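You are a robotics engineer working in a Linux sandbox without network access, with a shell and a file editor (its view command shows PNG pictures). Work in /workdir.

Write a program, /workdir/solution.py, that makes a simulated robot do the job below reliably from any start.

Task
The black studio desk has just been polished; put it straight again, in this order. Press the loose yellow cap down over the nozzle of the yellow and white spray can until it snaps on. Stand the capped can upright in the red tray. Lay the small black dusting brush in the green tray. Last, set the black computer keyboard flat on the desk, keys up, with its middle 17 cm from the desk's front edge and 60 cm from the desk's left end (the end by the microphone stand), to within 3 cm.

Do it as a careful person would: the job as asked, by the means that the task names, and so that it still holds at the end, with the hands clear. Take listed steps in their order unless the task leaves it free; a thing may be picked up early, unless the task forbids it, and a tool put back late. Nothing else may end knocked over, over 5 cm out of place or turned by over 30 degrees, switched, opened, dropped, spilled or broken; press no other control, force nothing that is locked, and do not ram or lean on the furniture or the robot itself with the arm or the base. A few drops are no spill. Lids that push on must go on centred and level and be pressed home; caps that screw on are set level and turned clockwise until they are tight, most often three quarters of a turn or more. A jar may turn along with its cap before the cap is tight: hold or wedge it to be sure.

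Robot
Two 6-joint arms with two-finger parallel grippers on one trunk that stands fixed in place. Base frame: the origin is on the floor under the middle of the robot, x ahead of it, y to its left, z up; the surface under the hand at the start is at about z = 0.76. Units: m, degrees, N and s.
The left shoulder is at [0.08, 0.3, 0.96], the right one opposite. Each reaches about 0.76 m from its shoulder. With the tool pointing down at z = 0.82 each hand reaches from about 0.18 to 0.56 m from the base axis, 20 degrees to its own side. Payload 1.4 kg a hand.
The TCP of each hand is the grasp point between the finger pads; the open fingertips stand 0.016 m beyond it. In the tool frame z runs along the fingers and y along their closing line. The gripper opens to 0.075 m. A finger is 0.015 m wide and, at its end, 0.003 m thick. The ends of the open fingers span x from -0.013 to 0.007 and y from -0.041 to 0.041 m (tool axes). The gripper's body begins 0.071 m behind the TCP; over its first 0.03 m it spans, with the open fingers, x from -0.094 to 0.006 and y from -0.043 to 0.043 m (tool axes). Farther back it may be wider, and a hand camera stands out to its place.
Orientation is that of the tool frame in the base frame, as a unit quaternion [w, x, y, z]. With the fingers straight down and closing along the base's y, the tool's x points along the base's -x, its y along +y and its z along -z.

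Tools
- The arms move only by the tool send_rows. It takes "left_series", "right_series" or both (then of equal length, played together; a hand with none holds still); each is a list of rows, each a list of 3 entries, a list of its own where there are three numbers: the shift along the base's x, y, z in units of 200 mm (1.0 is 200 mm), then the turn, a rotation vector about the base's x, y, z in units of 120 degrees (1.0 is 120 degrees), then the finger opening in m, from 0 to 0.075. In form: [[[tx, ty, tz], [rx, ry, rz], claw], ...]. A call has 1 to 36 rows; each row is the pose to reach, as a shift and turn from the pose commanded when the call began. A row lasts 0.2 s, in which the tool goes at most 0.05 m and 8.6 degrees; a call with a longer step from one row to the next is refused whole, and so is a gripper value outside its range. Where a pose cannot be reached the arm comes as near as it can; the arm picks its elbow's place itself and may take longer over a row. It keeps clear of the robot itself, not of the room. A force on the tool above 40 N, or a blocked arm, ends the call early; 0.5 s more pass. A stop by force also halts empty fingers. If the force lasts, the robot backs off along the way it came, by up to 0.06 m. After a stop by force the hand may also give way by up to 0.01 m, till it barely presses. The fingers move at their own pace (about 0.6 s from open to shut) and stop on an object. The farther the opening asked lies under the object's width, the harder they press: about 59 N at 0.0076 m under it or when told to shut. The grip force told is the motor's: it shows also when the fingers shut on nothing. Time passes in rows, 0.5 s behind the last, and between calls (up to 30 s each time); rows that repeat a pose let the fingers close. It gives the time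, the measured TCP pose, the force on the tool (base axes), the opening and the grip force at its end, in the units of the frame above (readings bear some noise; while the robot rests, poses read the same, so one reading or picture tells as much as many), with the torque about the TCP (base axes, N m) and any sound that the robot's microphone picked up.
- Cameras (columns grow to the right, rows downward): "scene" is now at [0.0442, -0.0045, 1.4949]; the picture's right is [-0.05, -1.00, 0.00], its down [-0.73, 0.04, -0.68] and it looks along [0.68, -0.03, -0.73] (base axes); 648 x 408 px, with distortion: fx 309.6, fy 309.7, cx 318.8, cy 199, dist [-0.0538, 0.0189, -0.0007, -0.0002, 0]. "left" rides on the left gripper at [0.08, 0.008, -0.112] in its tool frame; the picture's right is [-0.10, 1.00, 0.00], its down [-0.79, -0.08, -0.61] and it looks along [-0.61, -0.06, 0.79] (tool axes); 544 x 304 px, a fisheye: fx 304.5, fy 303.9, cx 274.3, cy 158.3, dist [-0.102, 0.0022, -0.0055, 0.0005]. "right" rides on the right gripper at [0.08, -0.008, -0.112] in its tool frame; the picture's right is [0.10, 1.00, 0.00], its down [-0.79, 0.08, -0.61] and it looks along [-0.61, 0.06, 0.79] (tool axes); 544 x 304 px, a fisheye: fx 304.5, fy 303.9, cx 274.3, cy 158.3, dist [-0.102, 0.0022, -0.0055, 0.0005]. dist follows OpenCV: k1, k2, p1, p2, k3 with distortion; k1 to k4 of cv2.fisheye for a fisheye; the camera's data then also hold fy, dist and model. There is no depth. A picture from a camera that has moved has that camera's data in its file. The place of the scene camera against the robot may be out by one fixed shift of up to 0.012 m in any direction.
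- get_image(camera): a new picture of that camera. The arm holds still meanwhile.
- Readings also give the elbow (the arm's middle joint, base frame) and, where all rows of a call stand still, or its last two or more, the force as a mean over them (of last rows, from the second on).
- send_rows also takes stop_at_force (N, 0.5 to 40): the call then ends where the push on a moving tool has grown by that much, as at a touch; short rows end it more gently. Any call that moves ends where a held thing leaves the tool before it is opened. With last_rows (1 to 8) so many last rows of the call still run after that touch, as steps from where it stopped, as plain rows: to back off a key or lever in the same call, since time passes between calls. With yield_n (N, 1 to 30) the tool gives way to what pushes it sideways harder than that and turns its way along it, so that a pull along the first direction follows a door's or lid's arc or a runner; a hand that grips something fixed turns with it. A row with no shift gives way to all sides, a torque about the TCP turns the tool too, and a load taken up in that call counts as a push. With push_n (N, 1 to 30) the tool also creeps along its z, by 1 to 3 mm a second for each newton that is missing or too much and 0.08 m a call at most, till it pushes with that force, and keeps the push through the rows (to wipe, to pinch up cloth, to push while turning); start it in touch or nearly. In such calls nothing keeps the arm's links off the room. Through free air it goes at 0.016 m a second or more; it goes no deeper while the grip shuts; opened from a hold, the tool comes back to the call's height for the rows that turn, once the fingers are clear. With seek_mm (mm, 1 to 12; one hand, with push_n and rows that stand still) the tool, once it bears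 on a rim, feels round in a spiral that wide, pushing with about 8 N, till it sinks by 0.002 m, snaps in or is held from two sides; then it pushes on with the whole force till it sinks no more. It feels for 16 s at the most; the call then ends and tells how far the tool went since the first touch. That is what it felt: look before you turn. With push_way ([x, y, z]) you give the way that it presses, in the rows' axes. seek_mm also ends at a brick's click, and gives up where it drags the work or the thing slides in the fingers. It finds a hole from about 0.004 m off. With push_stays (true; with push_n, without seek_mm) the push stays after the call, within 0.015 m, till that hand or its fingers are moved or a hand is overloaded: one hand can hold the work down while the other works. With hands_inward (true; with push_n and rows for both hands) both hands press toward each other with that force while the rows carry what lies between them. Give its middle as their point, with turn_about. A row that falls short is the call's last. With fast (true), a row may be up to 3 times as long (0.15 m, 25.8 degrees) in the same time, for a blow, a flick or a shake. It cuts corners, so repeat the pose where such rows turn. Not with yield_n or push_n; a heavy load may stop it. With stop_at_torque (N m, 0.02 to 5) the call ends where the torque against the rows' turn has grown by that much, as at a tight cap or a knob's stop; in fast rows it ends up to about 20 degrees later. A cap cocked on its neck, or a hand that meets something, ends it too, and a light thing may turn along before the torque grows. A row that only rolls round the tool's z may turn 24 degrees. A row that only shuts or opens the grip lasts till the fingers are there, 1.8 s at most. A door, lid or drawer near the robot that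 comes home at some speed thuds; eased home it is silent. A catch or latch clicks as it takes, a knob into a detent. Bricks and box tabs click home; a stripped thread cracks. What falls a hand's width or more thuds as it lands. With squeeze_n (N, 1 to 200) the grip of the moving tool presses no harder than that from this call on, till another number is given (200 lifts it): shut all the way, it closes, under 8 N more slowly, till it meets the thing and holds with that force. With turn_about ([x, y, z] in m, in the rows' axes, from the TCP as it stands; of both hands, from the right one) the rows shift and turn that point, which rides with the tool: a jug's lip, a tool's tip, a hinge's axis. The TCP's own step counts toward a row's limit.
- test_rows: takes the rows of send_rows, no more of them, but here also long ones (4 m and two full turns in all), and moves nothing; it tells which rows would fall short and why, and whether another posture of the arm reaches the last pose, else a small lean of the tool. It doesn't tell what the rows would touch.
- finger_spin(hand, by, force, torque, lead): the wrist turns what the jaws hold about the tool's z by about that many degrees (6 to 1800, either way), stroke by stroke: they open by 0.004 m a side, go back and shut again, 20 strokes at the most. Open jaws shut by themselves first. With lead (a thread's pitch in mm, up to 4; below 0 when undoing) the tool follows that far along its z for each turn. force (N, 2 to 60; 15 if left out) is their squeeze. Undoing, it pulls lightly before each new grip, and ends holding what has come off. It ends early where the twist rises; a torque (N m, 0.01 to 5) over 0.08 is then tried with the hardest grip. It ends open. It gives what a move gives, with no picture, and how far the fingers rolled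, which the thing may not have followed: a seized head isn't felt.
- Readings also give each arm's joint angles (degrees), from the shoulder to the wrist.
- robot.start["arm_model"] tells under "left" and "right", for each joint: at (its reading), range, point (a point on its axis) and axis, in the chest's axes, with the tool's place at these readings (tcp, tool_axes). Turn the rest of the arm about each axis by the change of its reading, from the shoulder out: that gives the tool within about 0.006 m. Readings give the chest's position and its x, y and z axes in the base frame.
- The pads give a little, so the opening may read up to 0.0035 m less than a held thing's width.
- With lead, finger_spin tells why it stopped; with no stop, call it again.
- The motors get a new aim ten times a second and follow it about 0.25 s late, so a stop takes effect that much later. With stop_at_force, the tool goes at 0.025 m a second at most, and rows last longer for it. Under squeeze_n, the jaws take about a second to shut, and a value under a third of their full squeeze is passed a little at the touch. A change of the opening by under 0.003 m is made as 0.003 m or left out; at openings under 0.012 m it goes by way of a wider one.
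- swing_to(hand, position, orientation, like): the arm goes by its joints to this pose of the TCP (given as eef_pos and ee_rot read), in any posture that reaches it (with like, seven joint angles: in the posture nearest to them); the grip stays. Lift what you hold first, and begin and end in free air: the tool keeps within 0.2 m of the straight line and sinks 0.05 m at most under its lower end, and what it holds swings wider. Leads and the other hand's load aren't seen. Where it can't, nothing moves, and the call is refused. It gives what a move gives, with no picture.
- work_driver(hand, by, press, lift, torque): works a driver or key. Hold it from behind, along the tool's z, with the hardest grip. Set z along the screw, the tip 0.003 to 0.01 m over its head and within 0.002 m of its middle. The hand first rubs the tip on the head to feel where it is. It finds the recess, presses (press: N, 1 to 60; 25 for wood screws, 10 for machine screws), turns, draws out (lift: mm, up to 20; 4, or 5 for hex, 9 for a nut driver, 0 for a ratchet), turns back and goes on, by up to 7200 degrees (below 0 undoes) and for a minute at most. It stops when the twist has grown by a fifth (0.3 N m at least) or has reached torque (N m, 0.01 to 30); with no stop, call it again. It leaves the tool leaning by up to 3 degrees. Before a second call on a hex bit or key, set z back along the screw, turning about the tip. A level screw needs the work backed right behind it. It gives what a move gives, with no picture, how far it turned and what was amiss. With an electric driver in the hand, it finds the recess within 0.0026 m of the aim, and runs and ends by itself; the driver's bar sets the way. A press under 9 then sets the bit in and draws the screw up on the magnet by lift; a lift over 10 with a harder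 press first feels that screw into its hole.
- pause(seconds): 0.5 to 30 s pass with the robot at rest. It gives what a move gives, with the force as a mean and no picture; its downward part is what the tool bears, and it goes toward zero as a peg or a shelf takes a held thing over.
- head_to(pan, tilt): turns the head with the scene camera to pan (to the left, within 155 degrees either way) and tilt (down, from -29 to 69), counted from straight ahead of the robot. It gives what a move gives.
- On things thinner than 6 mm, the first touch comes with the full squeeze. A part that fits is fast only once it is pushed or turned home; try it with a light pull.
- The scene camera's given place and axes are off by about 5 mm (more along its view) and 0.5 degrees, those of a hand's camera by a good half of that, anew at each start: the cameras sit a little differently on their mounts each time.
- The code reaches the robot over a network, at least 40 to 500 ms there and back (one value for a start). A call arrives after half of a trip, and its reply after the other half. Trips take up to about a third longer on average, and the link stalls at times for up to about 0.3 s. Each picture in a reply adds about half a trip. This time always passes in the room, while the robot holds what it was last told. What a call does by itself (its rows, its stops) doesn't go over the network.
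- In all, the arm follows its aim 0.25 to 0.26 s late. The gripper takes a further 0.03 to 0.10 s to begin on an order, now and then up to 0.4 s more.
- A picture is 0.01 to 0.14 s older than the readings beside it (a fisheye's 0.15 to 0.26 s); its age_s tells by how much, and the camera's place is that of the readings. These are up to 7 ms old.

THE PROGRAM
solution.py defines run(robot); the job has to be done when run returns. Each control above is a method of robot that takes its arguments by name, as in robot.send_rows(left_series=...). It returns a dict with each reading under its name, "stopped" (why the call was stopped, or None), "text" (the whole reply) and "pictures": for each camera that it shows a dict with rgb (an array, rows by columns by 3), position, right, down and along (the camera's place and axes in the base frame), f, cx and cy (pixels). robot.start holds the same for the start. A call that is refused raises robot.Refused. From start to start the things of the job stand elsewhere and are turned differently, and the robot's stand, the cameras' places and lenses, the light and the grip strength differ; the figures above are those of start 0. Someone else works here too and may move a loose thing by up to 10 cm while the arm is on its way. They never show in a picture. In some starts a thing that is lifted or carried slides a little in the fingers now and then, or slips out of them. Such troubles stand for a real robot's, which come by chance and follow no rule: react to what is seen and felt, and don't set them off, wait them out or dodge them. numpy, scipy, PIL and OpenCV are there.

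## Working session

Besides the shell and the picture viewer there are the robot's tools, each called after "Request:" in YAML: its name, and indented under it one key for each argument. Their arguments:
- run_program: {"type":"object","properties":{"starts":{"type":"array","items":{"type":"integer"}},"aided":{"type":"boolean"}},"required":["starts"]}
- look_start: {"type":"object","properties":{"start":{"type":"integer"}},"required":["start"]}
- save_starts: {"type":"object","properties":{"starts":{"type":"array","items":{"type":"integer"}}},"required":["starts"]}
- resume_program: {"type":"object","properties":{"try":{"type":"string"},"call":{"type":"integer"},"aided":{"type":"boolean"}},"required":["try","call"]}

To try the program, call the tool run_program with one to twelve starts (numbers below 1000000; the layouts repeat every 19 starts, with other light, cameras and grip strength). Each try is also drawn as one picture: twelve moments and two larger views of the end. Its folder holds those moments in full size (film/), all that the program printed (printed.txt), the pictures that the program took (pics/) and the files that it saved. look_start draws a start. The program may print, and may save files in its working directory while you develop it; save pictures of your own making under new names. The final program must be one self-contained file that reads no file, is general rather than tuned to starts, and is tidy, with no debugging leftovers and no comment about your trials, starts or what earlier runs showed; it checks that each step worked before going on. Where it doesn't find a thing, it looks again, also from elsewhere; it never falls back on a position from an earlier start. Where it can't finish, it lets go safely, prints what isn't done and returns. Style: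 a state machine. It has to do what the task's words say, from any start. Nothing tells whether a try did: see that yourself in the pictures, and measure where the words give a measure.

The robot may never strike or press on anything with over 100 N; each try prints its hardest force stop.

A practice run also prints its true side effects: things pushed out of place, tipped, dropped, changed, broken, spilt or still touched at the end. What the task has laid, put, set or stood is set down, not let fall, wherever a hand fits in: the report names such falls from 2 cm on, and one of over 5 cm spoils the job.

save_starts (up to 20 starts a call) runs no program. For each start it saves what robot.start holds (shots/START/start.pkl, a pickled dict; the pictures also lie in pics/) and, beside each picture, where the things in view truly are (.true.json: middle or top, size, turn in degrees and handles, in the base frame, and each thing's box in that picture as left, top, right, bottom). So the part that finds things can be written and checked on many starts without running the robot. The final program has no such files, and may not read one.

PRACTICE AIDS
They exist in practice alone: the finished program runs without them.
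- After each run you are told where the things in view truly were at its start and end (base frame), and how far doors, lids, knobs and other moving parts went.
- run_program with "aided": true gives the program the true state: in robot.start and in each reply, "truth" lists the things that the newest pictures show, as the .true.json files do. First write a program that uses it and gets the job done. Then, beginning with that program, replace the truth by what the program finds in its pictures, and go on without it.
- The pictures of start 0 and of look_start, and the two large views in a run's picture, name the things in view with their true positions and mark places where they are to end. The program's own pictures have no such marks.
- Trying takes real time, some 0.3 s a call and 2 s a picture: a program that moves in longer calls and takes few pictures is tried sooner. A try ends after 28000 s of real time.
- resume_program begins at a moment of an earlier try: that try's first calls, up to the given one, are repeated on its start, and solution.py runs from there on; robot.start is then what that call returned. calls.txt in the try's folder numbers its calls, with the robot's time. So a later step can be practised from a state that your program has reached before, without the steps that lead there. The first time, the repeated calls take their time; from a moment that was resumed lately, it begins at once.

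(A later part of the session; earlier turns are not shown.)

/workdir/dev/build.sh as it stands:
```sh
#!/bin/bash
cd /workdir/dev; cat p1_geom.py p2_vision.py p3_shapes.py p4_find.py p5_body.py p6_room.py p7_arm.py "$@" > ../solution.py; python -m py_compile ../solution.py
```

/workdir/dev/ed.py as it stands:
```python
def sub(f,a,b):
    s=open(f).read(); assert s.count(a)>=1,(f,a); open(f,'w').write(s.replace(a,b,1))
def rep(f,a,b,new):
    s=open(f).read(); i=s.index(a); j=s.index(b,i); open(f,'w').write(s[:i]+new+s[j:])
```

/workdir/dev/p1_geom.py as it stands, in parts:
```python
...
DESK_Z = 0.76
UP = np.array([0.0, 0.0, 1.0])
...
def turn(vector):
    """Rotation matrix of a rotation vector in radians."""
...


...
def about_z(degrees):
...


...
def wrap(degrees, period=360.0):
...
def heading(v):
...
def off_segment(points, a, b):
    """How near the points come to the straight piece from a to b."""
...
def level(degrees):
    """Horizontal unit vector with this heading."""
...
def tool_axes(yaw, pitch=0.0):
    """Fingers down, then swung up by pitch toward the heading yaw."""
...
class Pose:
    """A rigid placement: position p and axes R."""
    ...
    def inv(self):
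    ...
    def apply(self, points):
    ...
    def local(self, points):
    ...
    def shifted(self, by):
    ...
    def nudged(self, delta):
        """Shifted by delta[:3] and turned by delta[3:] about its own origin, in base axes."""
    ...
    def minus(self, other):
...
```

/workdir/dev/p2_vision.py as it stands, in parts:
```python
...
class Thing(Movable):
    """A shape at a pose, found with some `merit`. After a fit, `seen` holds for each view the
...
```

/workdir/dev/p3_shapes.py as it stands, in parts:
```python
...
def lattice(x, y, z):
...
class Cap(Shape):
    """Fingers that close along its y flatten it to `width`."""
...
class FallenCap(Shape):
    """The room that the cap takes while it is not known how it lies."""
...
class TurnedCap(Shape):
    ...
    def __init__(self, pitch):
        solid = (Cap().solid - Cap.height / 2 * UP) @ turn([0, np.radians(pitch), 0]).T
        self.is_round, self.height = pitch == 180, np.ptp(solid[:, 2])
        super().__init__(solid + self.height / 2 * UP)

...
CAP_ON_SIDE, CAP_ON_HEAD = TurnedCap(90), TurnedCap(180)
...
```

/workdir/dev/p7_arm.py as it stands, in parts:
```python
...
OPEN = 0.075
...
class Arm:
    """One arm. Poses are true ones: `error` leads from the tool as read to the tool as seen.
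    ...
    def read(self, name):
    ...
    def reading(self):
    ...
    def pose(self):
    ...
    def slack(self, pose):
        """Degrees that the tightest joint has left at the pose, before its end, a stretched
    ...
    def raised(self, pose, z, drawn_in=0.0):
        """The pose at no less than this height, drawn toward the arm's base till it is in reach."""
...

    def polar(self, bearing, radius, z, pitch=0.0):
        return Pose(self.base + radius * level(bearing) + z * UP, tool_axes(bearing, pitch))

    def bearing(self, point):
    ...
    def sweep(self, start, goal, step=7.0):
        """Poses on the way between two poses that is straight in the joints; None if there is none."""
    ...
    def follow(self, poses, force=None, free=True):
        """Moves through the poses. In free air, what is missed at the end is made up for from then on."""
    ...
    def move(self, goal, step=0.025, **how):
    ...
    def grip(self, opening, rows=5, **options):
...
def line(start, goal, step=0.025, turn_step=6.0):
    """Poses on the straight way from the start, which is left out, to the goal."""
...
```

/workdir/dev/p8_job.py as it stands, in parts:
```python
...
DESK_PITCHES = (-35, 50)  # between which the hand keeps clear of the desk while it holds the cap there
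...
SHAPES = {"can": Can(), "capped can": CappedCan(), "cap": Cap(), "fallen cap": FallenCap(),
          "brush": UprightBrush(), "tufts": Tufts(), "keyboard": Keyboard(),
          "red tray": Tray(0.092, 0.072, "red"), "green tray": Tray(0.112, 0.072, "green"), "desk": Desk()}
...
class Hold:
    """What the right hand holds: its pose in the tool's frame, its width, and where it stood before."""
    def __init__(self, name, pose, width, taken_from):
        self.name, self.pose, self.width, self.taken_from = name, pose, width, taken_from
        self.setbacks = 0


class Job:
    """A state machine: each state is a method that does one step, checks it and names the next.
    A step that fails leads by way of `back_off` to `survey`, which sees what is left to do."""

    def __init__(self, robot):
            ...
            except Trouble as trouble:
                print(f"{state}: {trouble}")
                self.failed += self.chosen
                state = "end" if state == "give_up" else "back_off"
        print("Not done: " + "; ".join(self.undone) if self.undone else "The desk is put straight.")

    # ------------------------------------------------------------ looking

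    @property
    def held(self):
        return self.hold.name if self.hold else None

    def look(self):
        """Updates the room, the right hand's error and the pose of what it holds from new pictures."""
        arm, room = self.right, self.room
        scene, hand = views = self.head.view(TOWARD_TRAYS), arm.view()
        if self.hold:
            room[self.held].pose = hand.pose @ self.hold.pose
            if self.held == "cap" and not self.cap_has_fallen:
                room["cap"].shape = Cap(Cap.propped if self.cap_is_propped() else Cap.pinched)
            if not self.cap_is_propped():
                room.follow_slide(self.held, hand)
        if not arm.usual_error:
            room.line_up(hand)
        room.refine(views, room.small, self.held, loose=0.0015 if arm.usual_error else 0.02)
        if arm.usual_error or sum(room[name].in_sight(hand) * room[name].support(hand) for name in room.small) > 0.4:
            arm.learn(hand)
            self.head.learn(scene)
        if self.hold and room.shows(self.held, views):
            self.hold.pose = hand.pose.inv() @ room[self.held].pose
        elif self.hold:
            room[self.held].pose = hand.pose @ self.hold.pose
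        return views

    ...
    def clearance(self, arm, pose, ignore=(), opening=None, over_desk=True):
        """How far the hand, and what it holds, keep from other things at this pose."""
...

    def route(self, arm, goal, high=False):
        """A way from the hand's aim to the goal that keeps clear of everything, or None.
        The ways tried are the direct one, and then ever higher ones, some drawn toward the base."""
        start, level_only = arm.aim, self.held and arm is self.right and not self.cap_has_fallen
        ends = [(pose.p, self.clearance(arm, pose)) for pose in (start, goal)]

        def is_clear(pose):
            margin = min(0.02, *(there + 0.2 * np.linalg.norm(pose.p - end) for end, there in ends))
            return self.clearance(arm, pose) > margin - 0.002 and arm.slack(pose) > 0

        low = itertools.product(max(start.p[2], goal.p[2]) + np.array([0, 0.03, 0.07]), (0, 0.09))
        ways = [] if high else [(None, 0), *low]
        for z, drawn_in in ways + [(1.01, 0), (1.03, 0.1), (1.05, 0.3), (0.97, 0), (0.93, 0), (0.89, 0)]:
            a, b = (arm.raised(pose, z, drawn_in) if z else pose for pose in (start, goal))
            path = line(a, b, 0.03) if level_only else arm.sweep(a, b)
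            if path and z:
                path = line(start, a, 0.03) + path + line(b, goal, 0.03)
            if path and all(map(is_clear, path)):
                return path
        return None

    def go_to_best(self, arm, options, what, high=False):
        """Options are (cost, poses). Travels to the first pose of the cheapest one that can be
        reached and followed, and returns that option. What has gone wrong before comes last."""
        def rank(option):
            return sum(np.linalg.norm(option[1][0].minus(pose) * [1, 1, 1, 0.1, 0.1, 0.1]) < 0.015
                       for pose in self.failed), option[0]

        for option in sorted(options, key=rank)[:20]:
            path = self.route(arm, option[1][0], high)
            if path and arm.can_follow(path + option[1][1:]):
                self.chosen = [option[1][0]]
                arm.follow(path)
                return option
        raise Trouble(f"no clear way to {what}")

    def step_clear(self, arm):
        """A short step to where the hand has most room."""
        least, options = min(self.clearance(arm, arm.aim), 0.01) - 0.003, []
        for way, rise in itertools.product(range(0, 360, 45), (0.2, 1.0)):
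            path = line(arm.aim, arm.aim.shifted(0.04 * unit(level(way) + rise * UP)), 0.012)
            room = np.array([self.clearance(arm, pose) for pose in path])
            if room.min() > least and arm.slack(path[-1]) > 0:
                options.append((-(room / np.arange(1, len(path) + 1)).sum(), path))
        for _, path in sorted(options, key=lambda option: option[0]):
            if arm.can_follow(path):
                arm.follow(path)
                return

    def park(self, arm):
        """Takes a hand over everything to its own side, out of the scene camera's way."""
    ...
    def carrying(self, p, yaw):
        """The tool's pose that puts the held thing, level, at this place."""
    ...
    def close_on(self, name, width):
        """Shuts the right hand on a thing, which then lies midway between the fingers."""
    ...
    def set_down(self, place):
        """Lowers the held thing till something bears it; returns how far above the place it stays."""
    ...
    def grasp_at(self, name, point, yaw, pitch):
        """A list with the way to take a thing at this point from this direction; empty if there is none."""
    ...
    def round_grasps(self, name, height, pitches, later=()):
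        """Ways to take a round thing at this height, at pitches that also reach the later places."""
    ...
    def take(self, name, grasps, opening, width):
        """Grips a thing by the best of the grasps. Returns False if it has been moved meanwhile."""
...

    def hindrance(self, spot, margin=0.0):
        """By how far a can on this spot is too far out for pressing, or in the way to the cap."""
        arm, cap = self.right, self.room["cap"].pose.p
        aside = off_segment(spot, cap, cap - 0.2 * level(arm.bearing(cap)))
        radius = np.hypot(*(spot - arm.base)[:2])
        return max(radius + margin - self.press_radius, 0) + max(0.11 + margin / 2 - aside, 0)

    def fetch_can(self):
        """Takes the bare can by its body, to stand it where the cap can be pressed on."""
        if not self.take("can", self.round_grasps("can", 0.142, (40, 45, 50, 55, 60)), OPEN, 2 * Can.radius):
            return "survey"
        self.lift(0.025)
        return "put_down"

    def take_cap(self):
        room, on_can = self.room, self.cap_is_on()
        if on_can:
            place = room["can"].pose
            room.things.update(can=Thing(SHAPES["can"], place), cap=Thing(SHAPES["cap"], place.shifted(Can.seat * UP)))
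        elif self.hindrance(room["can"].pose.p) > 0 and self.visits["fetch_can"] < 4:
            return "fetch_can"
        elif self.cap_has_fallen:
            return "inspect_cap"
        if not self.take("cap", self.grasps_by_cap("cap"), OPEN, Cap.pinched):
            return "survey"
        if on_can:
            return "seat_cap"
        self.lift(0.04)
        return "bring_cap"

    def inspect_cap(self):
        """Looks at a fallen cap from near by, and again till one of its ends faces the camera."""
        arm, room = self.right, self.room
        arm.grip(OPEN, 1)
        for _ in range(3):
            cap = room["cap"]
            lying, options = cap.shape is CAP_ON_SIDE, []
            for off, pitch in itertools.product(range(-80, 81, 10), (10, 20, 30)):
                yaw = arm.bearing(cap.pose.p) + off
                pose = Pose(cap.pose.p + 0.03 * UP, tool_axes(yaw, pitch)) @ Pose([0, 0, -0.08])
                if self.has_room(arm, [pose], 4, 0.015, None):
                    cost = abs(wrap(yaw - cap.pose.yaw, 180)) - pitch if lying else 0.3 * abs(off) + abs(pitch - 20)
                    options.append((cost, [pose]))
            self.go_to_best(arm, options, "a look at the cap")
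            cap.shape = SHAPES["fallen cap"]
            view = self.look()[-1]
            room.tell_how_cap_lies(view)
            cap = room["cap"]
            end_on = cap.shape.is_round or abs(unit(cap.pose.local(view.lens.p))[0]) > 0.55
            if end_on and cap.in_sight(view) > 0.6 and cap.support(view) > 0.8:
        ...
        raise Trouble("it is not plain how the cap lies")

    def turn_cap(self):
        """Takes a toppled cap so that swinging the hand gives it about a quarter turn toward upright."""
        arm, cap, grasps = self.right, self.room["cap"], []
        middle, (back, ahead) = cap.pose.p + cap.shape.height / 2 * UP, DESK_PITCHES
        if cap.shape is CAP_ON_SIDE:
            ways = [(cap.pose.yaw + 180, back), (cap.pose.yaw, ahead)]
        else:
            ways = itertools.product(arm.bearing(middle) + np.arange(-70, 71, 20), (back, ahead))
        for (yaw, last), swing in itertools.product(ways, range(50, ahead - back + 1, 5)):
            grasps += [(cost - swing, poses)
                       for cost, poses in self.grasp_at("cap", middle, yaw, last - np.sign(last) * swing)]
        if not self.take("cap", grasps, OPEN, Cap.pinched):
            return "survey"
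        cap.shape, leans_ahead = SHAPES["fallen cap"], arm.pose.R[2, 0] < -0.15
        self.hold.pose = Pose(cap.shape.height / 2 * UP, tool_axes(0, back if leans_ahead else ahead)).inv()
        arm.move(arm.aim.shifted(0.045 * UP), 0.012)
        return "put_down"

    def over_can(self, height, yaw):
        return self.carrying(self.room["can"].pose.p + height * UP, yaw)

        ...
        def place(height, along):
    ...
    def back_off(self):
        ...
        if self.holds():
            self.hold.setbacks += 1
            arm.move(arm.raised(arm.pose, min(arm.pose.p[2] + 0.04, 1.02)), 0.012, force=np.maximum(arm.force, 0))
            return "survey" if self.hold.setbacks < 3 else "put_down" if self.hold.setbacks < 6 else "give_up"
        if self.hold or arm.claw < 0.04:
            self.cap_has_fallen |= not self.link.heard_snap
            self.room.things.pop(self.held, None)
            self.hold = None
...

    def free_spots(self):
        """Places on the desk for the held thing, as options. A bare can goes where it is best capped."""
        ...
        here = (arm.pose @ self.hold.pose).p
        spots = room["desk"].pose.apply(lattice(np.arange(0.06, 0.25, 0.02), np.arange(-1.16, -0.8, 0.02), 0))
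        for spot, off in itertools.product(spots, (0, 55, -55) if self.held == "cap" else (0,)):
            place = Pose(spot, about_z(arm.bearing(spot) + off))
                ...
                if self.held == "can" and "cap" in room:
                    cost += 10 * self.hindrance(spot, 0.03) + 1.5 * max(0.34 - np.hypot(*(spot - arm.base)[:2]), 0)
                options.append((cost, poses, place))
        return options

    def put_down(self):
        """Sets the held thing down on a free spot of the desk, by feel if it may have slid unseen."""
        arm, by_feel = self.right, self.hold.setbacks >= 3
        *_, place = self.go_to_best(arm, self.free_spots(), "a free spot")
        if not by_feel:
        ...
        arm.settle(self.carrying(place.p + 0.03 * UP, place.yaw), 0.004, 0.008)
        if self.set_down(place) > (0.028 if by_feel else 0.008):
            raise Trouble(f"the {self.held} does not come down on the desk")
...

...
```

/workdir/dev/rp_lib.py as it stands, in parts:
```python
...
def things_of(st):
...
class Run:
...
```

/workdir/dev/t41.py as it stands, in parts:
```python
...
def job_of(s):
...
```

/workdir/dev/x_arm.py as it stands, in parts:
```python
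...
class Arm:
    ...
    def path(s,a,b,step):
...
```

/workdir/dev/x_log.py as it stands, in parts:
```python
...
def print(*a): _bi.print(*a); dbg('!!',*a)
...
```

```bash
cd /workdir/dev; cat t41.py | head -40; sed -n 135,175p p1_geom.py; cat p5_body.py
```

```text
from lib import *
exec(open('p7_arm.py').read()); exec(open('p8_job.py').read())
class R: pass
def job_of(s):
    r=R(); r.start=pickle.load(open(f'/workdir/shots/{s}/start.pkl','rb')); j=Job(r)
    T=json.load(open(glob.glob(f'/workdir/shots/{s}/pics/*scene*.true.json')[0]))['things']; t=true_things(T)
    c=t['corner']; t.setdefault('cap',on_desk(c.p[0]+.1,c.p[1]-.905))
    for k,n in dict(corner='desk',red='red tray',green='green tray',can='can',cap='cap',brush='brush',keyboard='keyboard').items():
        p=t[k]
        if k=='keyboard': p=Pose(p.p,about_z(p.yaw+90))
        j.room.things[n]=Thing(SHAPES[n],p)
    return j
if __name__=='__main__':
  for s in range(19):
    j=job_of(s); j.room.things.pop('cap'); j.room.things['can']=Thing(SHAPES['capped can'],j.room['red tray'].pose)
    o=j.brush_grasps(0.048); b=j.room['brush'].pose
    best={}
    for c,p in o:
        pitch=round(np.degrees(np.arccos(-p[2].R[2,2])),-1); best[pitch]=min(best.get(pitch,999),round(c-0.4*abs(pitch-10)))
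    print(s,b.p[:2],round(wrap(b.yaw-j.right.bearing(b.p),180)),best)


class Kinematics:
    """One arm's joints, from the model that the robot tells at its start."""

    def __init__(self, model, chest):
        keep = np.linalg.norm(model["axis"], axis=1) > 0.5
        self.keep = keep
        self.rest = np.array(model["at"])[keep]
        self.range = np.array(model["range"])[keep]
        self.points = np.array(model["point"])[keep] + chest
        self.axes = unit(np.array(model["axis"])[keep])
        self.tool = Pose(np.array(model["tcp"]) + chest,
                         Rotation.from_matrix(np.array(model["tool_axes"]).T).as_matrix())

    def forward(self, q):
        """The tool's pose, the joints' places and the Jacobian."""
        link, points, axes = Pose(), [], []
        for point, axis, angle in zip(self.points, self.axes, np.radians(q - self.rest)):
            points.append(link.apply(point))
            axes.append(link.R @ axis)
            R = turn(axis * angle)
            link = link @ Pose(point - R @ point, R)
        tool, points, axes = link @ self.tool, np.array(points), np.array(axes)
        return tool, points, np.vstack([np.cross(axes, tool.p - points).T, axes.T])

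    def inverse(self, goal, q=None):
        """Joint angles that reach the pose, or None."""
        q = self.rest.copy() if q is None else np.array(q, float)
        weight = np.array([1, 1, 1, 0.2, 0.2, 0.2])
        for _ in range(40):
            tool, _, jacobian = self.forward(q)
            error = goal.minus(tool) * weight
            if np.linalg.norm(error) < 5e-4:
                return q
            jacobian = jacobian * weight[:, None]
            step = np.degrees(np.linalg.solve(jacobian.T @ jacobian + 1e-4 * np.eye(6), jacobian.T @ error))
            q = np.clip(q + step * min(1.0, 25 / (np.abs(step).max() + 1e-9)), *self.range.T)
        return None


# ---------------------------------------------------------------- the robot's own shape

FINGER = [(0.016, -0.013, 0.003), (-0.012, -0.026, 0.008), (-0.031, -0.046, 0.014),
          (-0.050, -0.094, 0.023), (-0.071, -0.094, 0.025)]  # sections: z, least x, thickness
PALM = block((-0.094, 0.009), (-0.045, 0.045), (-0.101, -0.061))
ROLL_MOTOR = block((-0.075, -0.013), (-0.031, 0.031), (-0.2, -0.101))
BRACKET = block((-0.013, 0.07), (-0.014, 0.014), (-0.136, -0.118))
HAND_CAMERA = block((0.066, 0.102), (-0.024, 0.024), (-0.138, -0.1))
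WRIST_CENTRE = np.array([-0.044, 0.0, -0.166])  # in the tool's frame
WRIST = [block((-0.091, -0.031), (-0.031, 0.031), (-0.07, 0.031)),  # in the wrist's frame: its motor
         block((-0.036, 0.036), (-0.045, 0.045), (-0.114, -0.04))]  # and its hinge
WRIST_SKIN = np.vstack([skin(solid) for solid in WRIST])


def finger_solids(opening):
    sections = [block((x, 0.007), (opening / 2, opening / 2 + thick), (z,)) for z, x, thick in FINGER]
    return [np.vstack(pair) * [1, side, 1] for side in (-1, 1) for pair in zip(sections, sections[1:])]


def hand_solids(opening):
    return finger_solids(opening) + [PALM, ROLL_MOTOR, BRACKET, HAND_CAMERA]


@functools.lru_cache(maxsize=None)
def hand_skin(opening):
    return np.vstack([skin(solid) for solid in hand_solids(opening)])


def link_solids(joints):
    """Hulls round an arm's links, from the places of its joints."""
    ball = lathe([(0.035, -0.055), (0.065, 0.0), (0.035, 0.055)], 8)
    lifted = [0.6 * joints[2] + 0.4 * joints[3] + 0.045 * UP + ball]
    return ([np.vstack([a + ball, b + ball]) for a, b in zip(joints[:2], joints[1:3])]
            + [np.vstack([joints[2] + ball, joints[3] + 0.75 * ball] + lifted),
               np.vstack([joints[3] + 0.7 * ball, joints[4] + 0.7 * ball])])
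```

```bash
cd /workdir/dev; cat > t98.py <<'EOF'
from rp_lib import *
exec(open('p7_arm.py').read()); exec(open('p8_job.py').read())
class Rb: pass
def job_at(run,i):
    R=Run(run); r=Rb(); r.start=R.L[0][1]; j=Job(r); j.link.readings=R.reading(i)
    st=[s for s in R.S if s[0]<=i][-1]; j.room.things=things_of(st)
    j.right.aim=j.right.command=j.right.pose; j.right.can_follow=lambda p:True
    return j
if __name__=='__main__':
  for run,i in (('043_start22',74),('043_start31',76),('043_start0',77)):
    j=job_at(run,i); arm=j.right; j.cap_has_fallen=True; j.room['cap'].shape=SHAPES['fallen cap']; arm.claw=0
    print(run,arm.base,{n:(t.pose.p[:2]*1000).round() for n,t in j.room.things.items()})
    for pitch in (-35,-25,-15):
        j.hold=Hold('cap',Pose(0.028*UP,tool_axes(0,pitch)).inv(),0.052,j.room['cap'].pose)
        cnt=collections.Counter(); 
        spots = j.room["desk"].pose.apply(lattice(np.arange(0.06, 0.25, 0.03), np.arange(-1.22, -0.8, 0.04), 0))
        for spot,off in itertools.product(spots,range(-90,91,30)):
            p=j.carrying(spot,arm.bearing(spot)+off)
            if min(arm.slack(p@Pose([0,0,-b])) for b in (0.05,0))>0:
                cnt[off,'r']+=1
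                if j.clearance(arm,p,opening=OPEN,over_desk=False)>0.012: cnt[off,'c']+=1
        print(pitch,{o:(cnt[o,'r'],cnt[o,'c']) for o in range(-90,91,30)})
    j.hold=Hold('cap',Pose(0.028*UP,tool_axes(0,-35)).inv(),0.052,j.room['cap'].pose)
    o=sorted(j.free_spots(),key=lambda o:o[0]); print(len(o),[j.route(arm,x[1][0]) is not None for x in o[:20]],[round(arm.slack(x[1][0]),1) for x in o[:20]])
EOF
python t98.py
```

```text
043_start22 [ 0.06 -0.3   0.  ] {'can': array([ 456., -205.]), 'red tray': array([ 585., -179.]), 'green tray': array([ 532., -297.]), 'brush': array([ 392., -324.]), 'keyboard': array([477., 427.]), 'desk': array([344., 857.]), 'cap': array([450., -49.])}
-35 {-90: (44, 3), -60: (5, 0), -30: (0, 0), 0: (0, 0), 30: (0, 0), 60: (5, 0), 90: (44, 13)}
-25 {-90: (50, 4), -60: (18, 0), -30: (4, 0), 0: (0, 0), 30: (4, 0), 60: (18, 2), 90: (50, 12)}
-15 {-90: (53, 8), -60: (29, 1), -30: (16, 1), 0: (12, 0), 30: (16, 2), 60: (29, 3), 90: (53, 14)}
0 [] []
043_start31 [ 0.06 -0.3   0.  ] {'can': array([ 434., -143.]), 'red tray': array([ 541., -128.]), 'green tray': array([ 487., -248.]), 'brush': array([386., -97.]), 'keyboard': array([365., 373.]), 'desk': array([292., 906.]), 'cap': array([405.,  -1.])}
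-35 {-90: (54, 3), -60: (13, 0), -30: (0, 0), 0: (0, 0), 30: (0, 0), 60: (13, 0), 90: (54, 4)}
-25 {-90: (59, 6), -60: (25, 0), -30: (9, 0), 0: (4, 0), 30: (9, 0), 60: (25, 1), 90: (59, 6)}
-15 {-90: (61, 11), -60: (37, 4), -30: (25, 3), 0: (20, 2), 30: (25, 2), 60: (37, 5), 90: (61, 9)}
0 [] []
043_start0 [ 0.06   -0.2997  0.    ] {'can': array([ 357., -247.]), 'red tray': array([ 537., -134.]), 'green tray': array([ 483., -253.]), 'brush': array([ 416., -148.]), 'keyboard': array([419., 455.]), 'desk': array([304., 897.]), 'cap': array([404.,  -5.])}
-35 {-90: (54, 5), -60: (14, 0), -30: (0, 0), 0: (0, 0), 30: (0, 0), 60: (14, 0), 90: (54, 12)}
-25 {-90: (61, 6), -60: (25, 0), -30: (10, 0), 0: (7, 0), 30: (10, 0), 60: (25, 3), 90: (61, 16)}
-15 {-90: (62, 15), -60: (41, 6), -30: (25, 1), 0: (20, 1), 30: (25, 3), 60: (41, 9), 90: (62, 16)}
0 [] []
```

```bash
cd /workdir/dev && cat > e_tmp.py <<'EOF'
from ed import *
sub('p8_job.py','''        """A short step to where the hand has most room."""''','''        """A short step to where the hand has most room, and its joints most slack."""''')
sub('p8_job.py','''            room = np.array([self.clearance(arm, pose) for pose in path])
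            if room.min() > least and arm.slack(path[-1]) > 0:
                options.append((-(room / np.arange(1, len(path) + 1)).sum(), path))
''','''            room, slack = np.array([min(self.clearance(arm, pose), 0.06) for pose in path]), arm.slack(path[-1])
            if room.min() > least and slack > 0:
                options.append((-(room / np.arange(1, len(path) + 1)).sum() - 0.002 * min(slack, 20), path))
''')
rep('p8_job.py','    def hindrance','    def fetch_can','''    def hindrance(self, can, cap, margin=0.0):
        """With can and cap on these spots, by how far the can is too far out for pressing, or in the way."""
        arm = self.right
        aside = off_segment(can, cap, cap - 0.2 * level(arm.bearing(cap)))
        radius = np.hypot(*(can - arm.base)[:2])
        return max(radius + margin - self.press_radius, 0) + max(0.11 + margin / 2 - aside, 0)

''')
sub('p8_job.py','self.hindrance(room["can"].pose.p) > 0','self.hindrance(room["can"].pose.p, room["cap"].pose.p) > 0')
sub('p8_job.py','''                    cost += 10 * self.hindrance(spot, 0.03) + 1.5 * max(0.34 - np.hypot(*(spot - arm.base)[:2]), 0)
''','''                    cost += 10 * self.hindrance(spot, room["cap"].pose.p, 0.03)
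                    cost += 1.5 * max(0.34 - np.hypot(*(spot - arm.base)[:2]), 0)
                elif self.held == "cap" and "can" in room:
                    cost += 10 * self.hindrance(room["can"].pose.p, spot, 0.03)
''')
sub('p8_job.py','(0, 55, -55) if self.held == "cap" else (0,)','(0, 85, -85) if self.cap_has_fallen and self.held == "cap" else (0,)')
sub('p8_job.py','np.arange(-1.16, -0.8, 0.02)','np.arange(-1.16, -0.76, 0.02)')
sub('p8_job.py','''        cap.shape, leans_ahead = SHAPES["fallen cap"], arm.pose.R[2, 0] < -0.15
        self.hold.pose = Pose(cap.shape.height / 2 * UP, tool_axes(0, back if leans_ahead else ahead)).inv()
''','''        cap.shape, leans_ahead = SHAPES["fallen cap"], arm.pose.R[2, 0] < -0.15
        self.hold.count_as_level_at(back if leans_ahead else ahead)
''')
sub('p8_job.py','''        self.setbacks = 0

''','''        self.setbacks = 0

    def count_as_level_at(self, pitch):
        """For a fallen cap, gripped at its middle: it is to be set down with the hand at this pitch."""
        self.pose = Pose(FallenCap.height / 2 * UP, tool_axes(0, pitch)).inv()

''')
sub('p8_job.py','''            self.hold.setbacks += 1
            arm.move(arm.raised(arm.pose, min(arm.pose.p[2] + 0.04, 1.02)), 0.012, force=np.maximum(arm.force, 0))
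''','''            self.hold.setbacks += 1
            if self.holds_fallen_cap:
                self.hold.count_as_level_at(20)
            with contextlib.suppress(Trouble):
                arm.move(arm.raised(arm.pose, min(arm.pose.p[2] + 0.04, 1.02)), 0.012, force=np.maximum(arm.force, 0))
''')
sub('p8_job.py','''    def look(self):
''','''    @property
    def holds_fallen_cap(self):
        return self.held == "cap" and self.cap_has_fallen

    def look(self):
''')
sub('p8_job.py','if self.cap_has_fallen and self.held == "cap" else (0,)','if self.holds_fallen_cap else (0,)')
sub('p8_job.py','arm is self.right and not self.cap_has_fallen','arm is self.right and not self.holds_fallen_cap')
sub('p8_job.py','''self.right, self.hold.setbacks >= 3
''','''self.right, self.hold.setbacks >= 3 or self.holds_fallen_cap
''')
sub('p8_job.py','''        if self.set_down(place) > (0.028 if by_feel else 0.008):''','''        if self.set_down(place.shifted(-0.004 * by_feel * UP)) > (0.032 if by_feel else 0.008):''')
sub('p8_job.py','itertools.product(range(-80, 81, 10), (10, 20, 30))','itertools.product(range(-100, 101, 10), (10, 20, 30))')
EOF
python e_tmp.py; ./build.sh p8_job.py; cat > t99.py <<'EOF'
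from t41 import *
import time
rng=np.random.default_rng(int(sys.argv[1])); res=collections.Counter()
def fake_follow(self,poses,force=None,free=True): self.aim=poses[-1]; self._p=poses[-1]
Arm.follow=fake_follow; Arm.can_follow=lambda s,p:True; Arm.grip=lambda s,o,*a,**k:setattr(s,'claw',o)
Arm.pose=property(lambda s:getattr(s,'_p',None) or s.reading); Arm.width=property(lambda s:max(s.claw,0.052))
def fake_take(self,name,grasps,opening,width):
    self.right.grip(opening); _,poses=self.go_to_best(self.right,grasps,'the '+name); self.right.follow(poses[:3]); self.close_on(name,width); return True
Job.take=fake_take
for trial in range(int(sys.argv[2])):
    s=int(rng.integers(19)); j=job_of(s); arm=j.right; room=j.room; arm.follow([arm.polar(-30,.3,1.0)]); log=[]
    def fetch():
        arm.follow([sorted(j.round_grasps('can',0.142,(40,45,50,55,60)),key=lambda o:o[0])[0][1][2]]); arm.claw=0.0; j.close_on('can',0.052)
        pl=min(j.free_spots(),key=lambda o:o[0])[2]; room['can'].pose=pl; j.hold=None; arm.claw=OPEN; arm.follow([arm.polar(-30,.3,1.0)])
    if j.hindrance(room['can'].pose.p,room['cap'].pose.p)>0: fetch()
    mid=(room['can'].pose.p+room['cap'].pose.p)/2; room.things.pop('cap')
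    while True:
        p=mid+np.r_[rng.normal(0,0.08,2),0]; p[2]=DESK_Z; l=room['desk'].pose.local(p)
        if 0.02<l[0]<0.33 and room.clearance(np.array([p+0.02*UP]))>0.036: break
    shape=CAP_ON_SIDE if rng.random()<0.7 else CAP_ON_HEAD
    room.things['cap']=Thing(shape,Pose(p,about_z(rng.uniform(0,360)))); j.cap_has_fallen=True; t=time.time()
    start=(s,l[:2].round(2),'side' if shape is CAP_ON_SIDE else 'head',round(wrap(room['cap'].pose.yaw-arm.bearing(p))),round(np.hypot(*(p-arm.base)[:2]),2))
    try:
        for rnd in range(3):
            cap=room['cap']
            if j.hindrance(room['can'].pose.p,cap.pose.p)>0: fetch(); log.append('fetch')
            top=cap.pose.R[:,0] if cap.shape is CAP_ON_SIDE else -UP
            j.turn_cap(); top=arm.pose.R.T@top
            *_,place=j.go_to_best(arm,j.free_spots(),'spot'); arm.follow([j.carrying(place.p,place.yaw)]); top=arm.pose.R@top
            tilt=np.degrees(np.arccos(top[2])); log.append(round(tilt))
            cap.pose=Pose(place.p,about_z(heading(top))); cap.shape=Cap() if tilt<32 else CAP_ON_SIDE if tilt<148 else CAP_ON_HEAD
            j.hold=None; arm.claw=OPEN; arm.follow([arm.aim@Pose([0,0,-0.05])]); j.park(arm)
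            if tilt<32: break
        out='ok' if tilt<32 else 'never'
    except (Trouble,IndexError,ValueError) as e: out=str(e)
    res[out]+=1; print(start,log,out,'%.0fs'%(time.time()-t),flush=True)
print(res)
EOF
(timeout 560 python t99.py 1 22 > /tmp/m1.txt 2>&1 &) ; timeout 560 python t99.py 2 22 > /tmp/m2.txt 2>&1; sleep 15; cat /tmp/m1.txt /tmp/m2.txt | sed 's/np.float64//;s/array//' | cut -c1-130
```

```text
(8, ([ 0.19, -0.95]), 'head', 83, (0.43)) ['fetch'] no clear way to spot 6s
(9, ([ 0.13, -0.97]), 'side', -115, (0.41)) ['fetch', 30] no clear way to the side 7s
(15, ([ 0.06, -0.99]), 'side', 129, (0.3)) ['fetch', 20] ok 3s
(10, ([ 0.05, -0.99]), 'head', 71, (0.33)) ['fetch', 105, 'fetch'] no clear way to spot 7s
(9, ([ 0.1 , -0.83]), 'side', -124, (0.47)) [15] no clear way to the side 5s
(9, ([ 0.03, -1.01]), 'head', 154, (0.3)) ['fetch', 120] no clear way to the side 7s
(12, ([ 0.17, -0.9 ]), 'head', 32, (0.51)) ['fetch', 95] no clear way to the side 8s
(9, ([ 0.15, -1.  ]), 'side', 78, (0.42)) ['fetch'] no clear way to the cap 1s
(17, ([ 0.04, -0.97]), 'head', -42, (0.38)) ['fetch', 95, 35, 35] no clear way to the side 22s
(0, ([ 0.1 , -0.93]), 'head', 114, (0.43)) [95] no clear way to the side 15s
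(10, ([ 0.13, -0.9 ]), 'head', -97, (0.45)) ['fetch'] no clear way to spot 4s
(11, ([ 0.18, -0.95]), 'side', -81, (0.45)) ['fetch', 20] ok 5s
(5, ([ 0.14, -0.92]), 'side', -33, (0.4)) ['fetch', 30] ok 8s
(1, ([ 0.1 , -0.89]), 'side', -165, (0.4)) [5] ok 4s
(14, ([ 0.06, -0.9 ]), 'side', -109, (0.39)) [40, 35, 30] ok 8s
(7, ([ 0.21, -0.94]), 'side', -20, (0.52)) ['fetch'] no clear way to the cap 1s
(1, ([ 0.17, -0.85]), 'head', 100, (0.49)) [95] no clear way to the side 7s
(4, ([ 0.17, -0.77]), 'side', 30, (0.49)) [] no clear way to the cap 0s
(7, ([ 0.02, -0.86]), 'side', 144, (0.4)) [15] ok 4s
(5, ([ 0.07, -0.86]), 'head', 92, (0.39)) [105, 10] no clear way to the side 17s
(15, ([ 0.08, -1.01]), 'side', -173, (0.31)) ['fetch', 20] ok 4s
(4, ([ 0.08, -0.89]), 'side', 117, (0.34)) [15] no clear way to the side 5s
(12, ([ 0.15, -0.94]), 'side', -62, (0.47)) ['fetch'] no clear way to the cap 2s
(12, ([ 0.21, -0.91]), 'side', 113, (0.53)) ['fetch', 5] no clear way to the side 6s
(11, ([ 0.21, -0.88]), 'side', -63, (0.5)) ['fetch'] no clear way to the cap 2s
(9, ([ 0.16, -0.81]), 'head', 106, (0.53)) [95, 20] no clear way to the side 11s
(6, ([ 0.03, -0.85]), 'side', -39, (0.38)) [30] no clear way to the side 6s
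(3, ([ 0.04, -0.99]), 'head', 13, (0.37)) ['fetch', 95] no clear way to the cap 8s
(15, ([ 0.1 , -0.97]), 'side', 43, (0.35)) ['fetch'] no clear way to the cap 2s
(1, ([ 0.15, -0.9 ]), 'side', 48, (0.44)) [35, 35, 30] ok 10s
(18, ([ 0.04, -0.89]), 'side', -73, (0.35)) [35, 25] ok 5s
(10, ([ 0.24, -0.91]), 'side', -163, (0.54)) ['fetch'] no clear way to the cap 2s
(0, ([ 0.07, -0.97]), 'head', 160, (0.38)) [95] no clear way to the side 8s
(7, ([ 0.1 , -0.92]), 'head', 44, (0.44)) [110, 40, 30] ok 24s
(9, ([ 0.04, -0.84]), 'side', -82, (0.43)) [15] ok 6s
(10, ([ 0.04, -1.04]), 'side', 144, (0.3)) ['fetch'] no clear way to spot 3s
(9, ([ 0.06, -0.91]), 'side', -8, (0.38)) [30] no clear way to the side 4s
(15, ([ 0.05, -1.01]), 'side', -142, (0.28)) ['fetch', 15] ok 3s
(5, ([ 0.16, -0.94]), 'side', 173, (0.41)) ['fetch', 15] ok 5s
(16, ([ 0.16, -0.96]), 'side', -53, (0.42)) ['fetch', 30] ok 6s
(0, ([ 0.06, -0.91]), 'head', 53, (0.42)) [95] no clear way to the side 8s
(2, ([ 0.13, -0.9 ]), 'side', -137, (0.43)) [] no clear way to the cap 0s
Counter({'ok': 8, 'no clear way to the side': 7, 'no clear way to the cap': 6, 'no clear way to spot': 1})
```

```bash
cd /workdir/dev && cat > t100.py <<'EOF'
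from t98 import *
j=job_at('043_start14',89); arm=j.right; j.room.things['cap'].shape=SHAPES['fallen cap']
print({n:(t.pose.p[:2]*1000).round() for n,t in j.room.things.items()})
s=arm.aim; g=arm.polar(-30,.3,1.0); print(s.p,arm.joints,arm.slack(s),arm.kinematics.range.T)
for z,d in [(None,0),(1.01, 0), (1.03, 0.1), (1.05, 0.3), (0.97, 0), (0.93, 0), (0.89, 0)]:
    a,b=(arm.raised(p,z,d) if z else p for p in (s,g)); path=arm.sweep(a,b)
    if not path: print(z,'no sweep',a.p); continue
    if z: path=line(s,a,.03)+path
    print(z,a.p,'clear',[round(j.clearance(arm,p)*1000) for p in path][:16],'slack',[round(arm.slack(p)) for p in path][:16])
EOF
python t100.py
```

```text
{'can': array([ 427., -192.]), 'red tray': array([ 534., -182.]), 'green tray': array([ 482., -300.]), 'brush': array([ 337., -299.]), 'keyboard': array([363., 330.]), 'desk': array([295., 851.]), 'cap': array([ 355., -108.])}
[ 0.3571 -0.0809  0.8217] [ 48.7  62.8  58.9  85.5 109.3 -34.5] 2.4699411009258654 [[-148.  -88.    2.  -88.    2. -118.]
 [ 173.  118.  175.   88.  178.  118.]]
None [ 0.3571 -0.0809  0.8217] clear [-14, -13, -21, -16, -22, -16, 21, 64, 81, 90, 119, 129] slack [3, 3, 3, 4, 4, 4, 4, 5, 5, 5, 5, 6]
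1.01 no sweep [ 0.2693 -0.1456  1.01  ]
1.03 no sweep [ 0.2693 -0.1456  1.03  ]
1.05 no sweep [ 0.2693 -0.1456  1.05  ]
0.97 no sweep [ 0.2693 -0.1456  0.97  ]
0.93 [ 0.2693 -0.1456  0.93  ] clear [-3, -16, 2, 20, 38, 59, 63, 37, 6, 6, 17, 20, 31, 59, 102, 115] slack [4, 5, 5, 4, 3, 2, 2, 2, 3, 3, 3, 4, 4, 4, 5, 5]
0.89 [ 0.3088 -0.1165  0.89  ] clear [-1, -12, -1, 16, 28, 4, -17, -17, 2, 2, 19, 60, 102, 105, 125, 129] slack [4, 4, 4, 3, 3, 4, 4, 4, 4, 4, 5, 5, 5, 5, 5, 6]
```

```bash
cd /workdir/dev && cat > e_tmp.py <<'EOF'
from ed import *
rep('p8_job.py','    def route','    def go_to_best','''    def route(self, arm, goal, high=False):
        """A way from the hand's aim to the goal that keeps clear of everything, or None. The ways
        tried are the direct one, then ever higher ones, some drawn toward the base, and last
        those on which the wrist eases as it rises."""
        start, level_only = arm.aim, self.held and arm is self.right and not self.holds_fallen_cap
        ends = [(pose.p, self.clearance(arm, pose)) for pose in (start, goal)]

        def is_clear(pose):
            margin = min(0.02, *(there + 0.2 * np.linalg.norm(pose.p - end) for end, there in ends))
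            return self.clearance(arm, pose) > margin - 0.002 and arm.slack(pose) > 0

        low = itertools.product(max(start.p[2], goal.p[2]) + np.array([0, 0.03, 0.07]), (0, 0.09), [0])
        ways = [] if high else [(None, 0, 0), *low]
        ways += [(1.01, 0, 0), (1.03, 0.1, 0), (1.05, 0.3, 0), (0.97, 0, 0), (0.93, 0, 0), (0.89, 0, 0)]
        ways += [] if level_only else itertools.product((1.01, 0.93), [0], (0.3, 0.6, 1.0))
        for z, drawn_in, ease in ways:
            a, b = (arm.raised(arm.eased(pose, ease), z, drawn_in) if z else pose for pose in (start, goal))
            path = line(a, b, 0.03) if level_only else arm.sweep(a, b)
            if path and z:
                path = line(start, a, 0.03) + path + line(b, goal, 0.03)
            if path and all(map(is_clear, path)):
                return path
        return None

''')
sub('p7_arm.py','''    def polar(self''','''    def eased(self, pose, share):
        """The pose turned by this share of the way to fingers down, where the wrist has most slack."""
        return pose.nudged(share * Pose(pose.p, tool_axes(self.bearing(pose.p), 15)).minus(pose))

    def polar(self''')
sub('p3_shapes.py','''        solid = (Cap().solid - Cap.height / 2 * UP) @ turn([0, np.radians(pitch), 0]).T
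        self.is_round, self.height = pitch == 180, np.ptp(solid[:, 2])
''','''        axes = turn([0, np.radians(pitch), 0])
        solid = (Cap().solid - Cap.height / 2 * UP) @ axes.T
        self.is_round, self.height, self.top = pitch == 180, np.ptp(solid[:, 2]), axes[:, 2]
''')
rep('p8_job.py','    def turn_cap','    def over_can','''    def turn_cap(self):
        """Takes a toppled cap so that swinging the hand turns it as far toward upright as can be."""
        arm, cap, grasps = self.right, self.room["cap"], []
        middle, (back, ahead) = cap.pose.p + cap.shape.height / 2 * UP, DESK_PITCHES
        if cap.shape is CAP_ON_SIDE:
            ways = [(cap.pose.yaw + 180, back), (cap.pose.yaw, ahead)]
        else:
            ways = itertools.product(arm.bearing(middle) + np.arange(-80, 81, 20), DESK_PITCHES)
        for (yaw, last), swing in itertools.product(ways, range(0, ahead - back + 1, 5)):
            grasps += [(cost - 2 * swing, poses)
                       for cost, poses in self.grasp_at("cap", middle, yaw, last - np.sign(last) * swing)]
        if not self.take("cap", grasps, OPEN, Cap.pinched):
            return "survey"
        top, cap.shape = arm.pose.R.T @ cap.pose.R @ cap.shape.top, SHAPES["fallen cap"]
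        self.hold.count_as_level_at(max(DESK_PITCHES, key=lambda pitch: tool_axes(0, pitch)[2] @ top))
        arm.move(arm.aim.shifted(0.045 * UP), 0.012)
        return "put_down"

''')
sub('p8_job.py','(0, 85, -85) if self.holds_fallen_cap','(85, -85, 0) if self.holds_fallen_cap')
sub('p8_job.py','''                    cost += 10 * self.hindrance(room["can"].pose.p, spot, 0.03)
''','''                    cost += 10 * self.hindrance(room["can"].pose.p, spot, 0.03) - 0.002 * abs(off)
''')
EOF
python e_tmp.py; ./build.sh p8_job.py; sed -i 's/for rnd in range(3)/for rnd in range(4)/' t99.py
(timeout 560 python t99.py 1 22 > /tmp/m1.txt 2>&1 &) ; timeout 560 python t99.py 2 22 > /tmp/m2.txt 2>&1; sleep 45; cat /tmp/m1.txt /tmp/m2.txt | sed 's/np.float64//;s/array//' | cut -c1-130 | grep -v ' ok [0-9]'
```

```text
(8, ([ 0.19, -0.95]), 'head', 83, (0.43)) ['fetch'] no clear way to spot 7s
(10, ([ 0.05, -0.99]), 'head', 71, (0.33)) ['fetch', 95, 'fetch'] no clear way to spot 13s
(9, ([ 0.15, -1.  ]), 'side', 78, (0.42)) ['fetch'] no clear way to the cap 3s
(10, ([ 0.13, -0.9 ]), 'head', -97, (0.45)) ['fetch'] no clear way to spot 8s
(14, ([ 0.06, -0.9 ]), 'side', -109, (0.39)) [40, 40, 40, 40] never 22s
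(7, ([ 0.21, -0.94]), 'side', -20, (0.52)) ['fetch'] no clear way to the cap 2s
(1, ([ 0.17, -0.85]), 'head', 100, (0.49)) [95, 40, 40, 40] never 53s
Counter({'ok': 15, 'no clear way to spot': 3, 'no clear way to the cap': 2, 'never': 2})
(12, ([ 0.15, -0.94]), 'side', -62, (0.47)) ['fetch'] no clear way to the cap 2s
(3, ([ 0.04, -0.99]), 'head', 13, (0.37)) ['fetch', 95, 45, 40, 35] never 31s
(10, ([ 0.24, -0.91]), 'side', -163, (0.54)) ['fetch'] no clear way to the cap 2s
(10, ([ 0.04, -1.04]), 'side', 144, (0.3)) ['fetch'] no clear way to spot 5s
Counter({'ok': 18, 'no clear way to the cap': 2, 'never': 1, 'no clear way to spot': 1})
```

```bash
cd /workdir/dev && ./build.sh p8_job.py x_log.py x_dbg.py x_cap.py && (cd /tmp && python -c "exec(open('/workdir/solution.py').read()); print('loads')")
```

```text
loads
```

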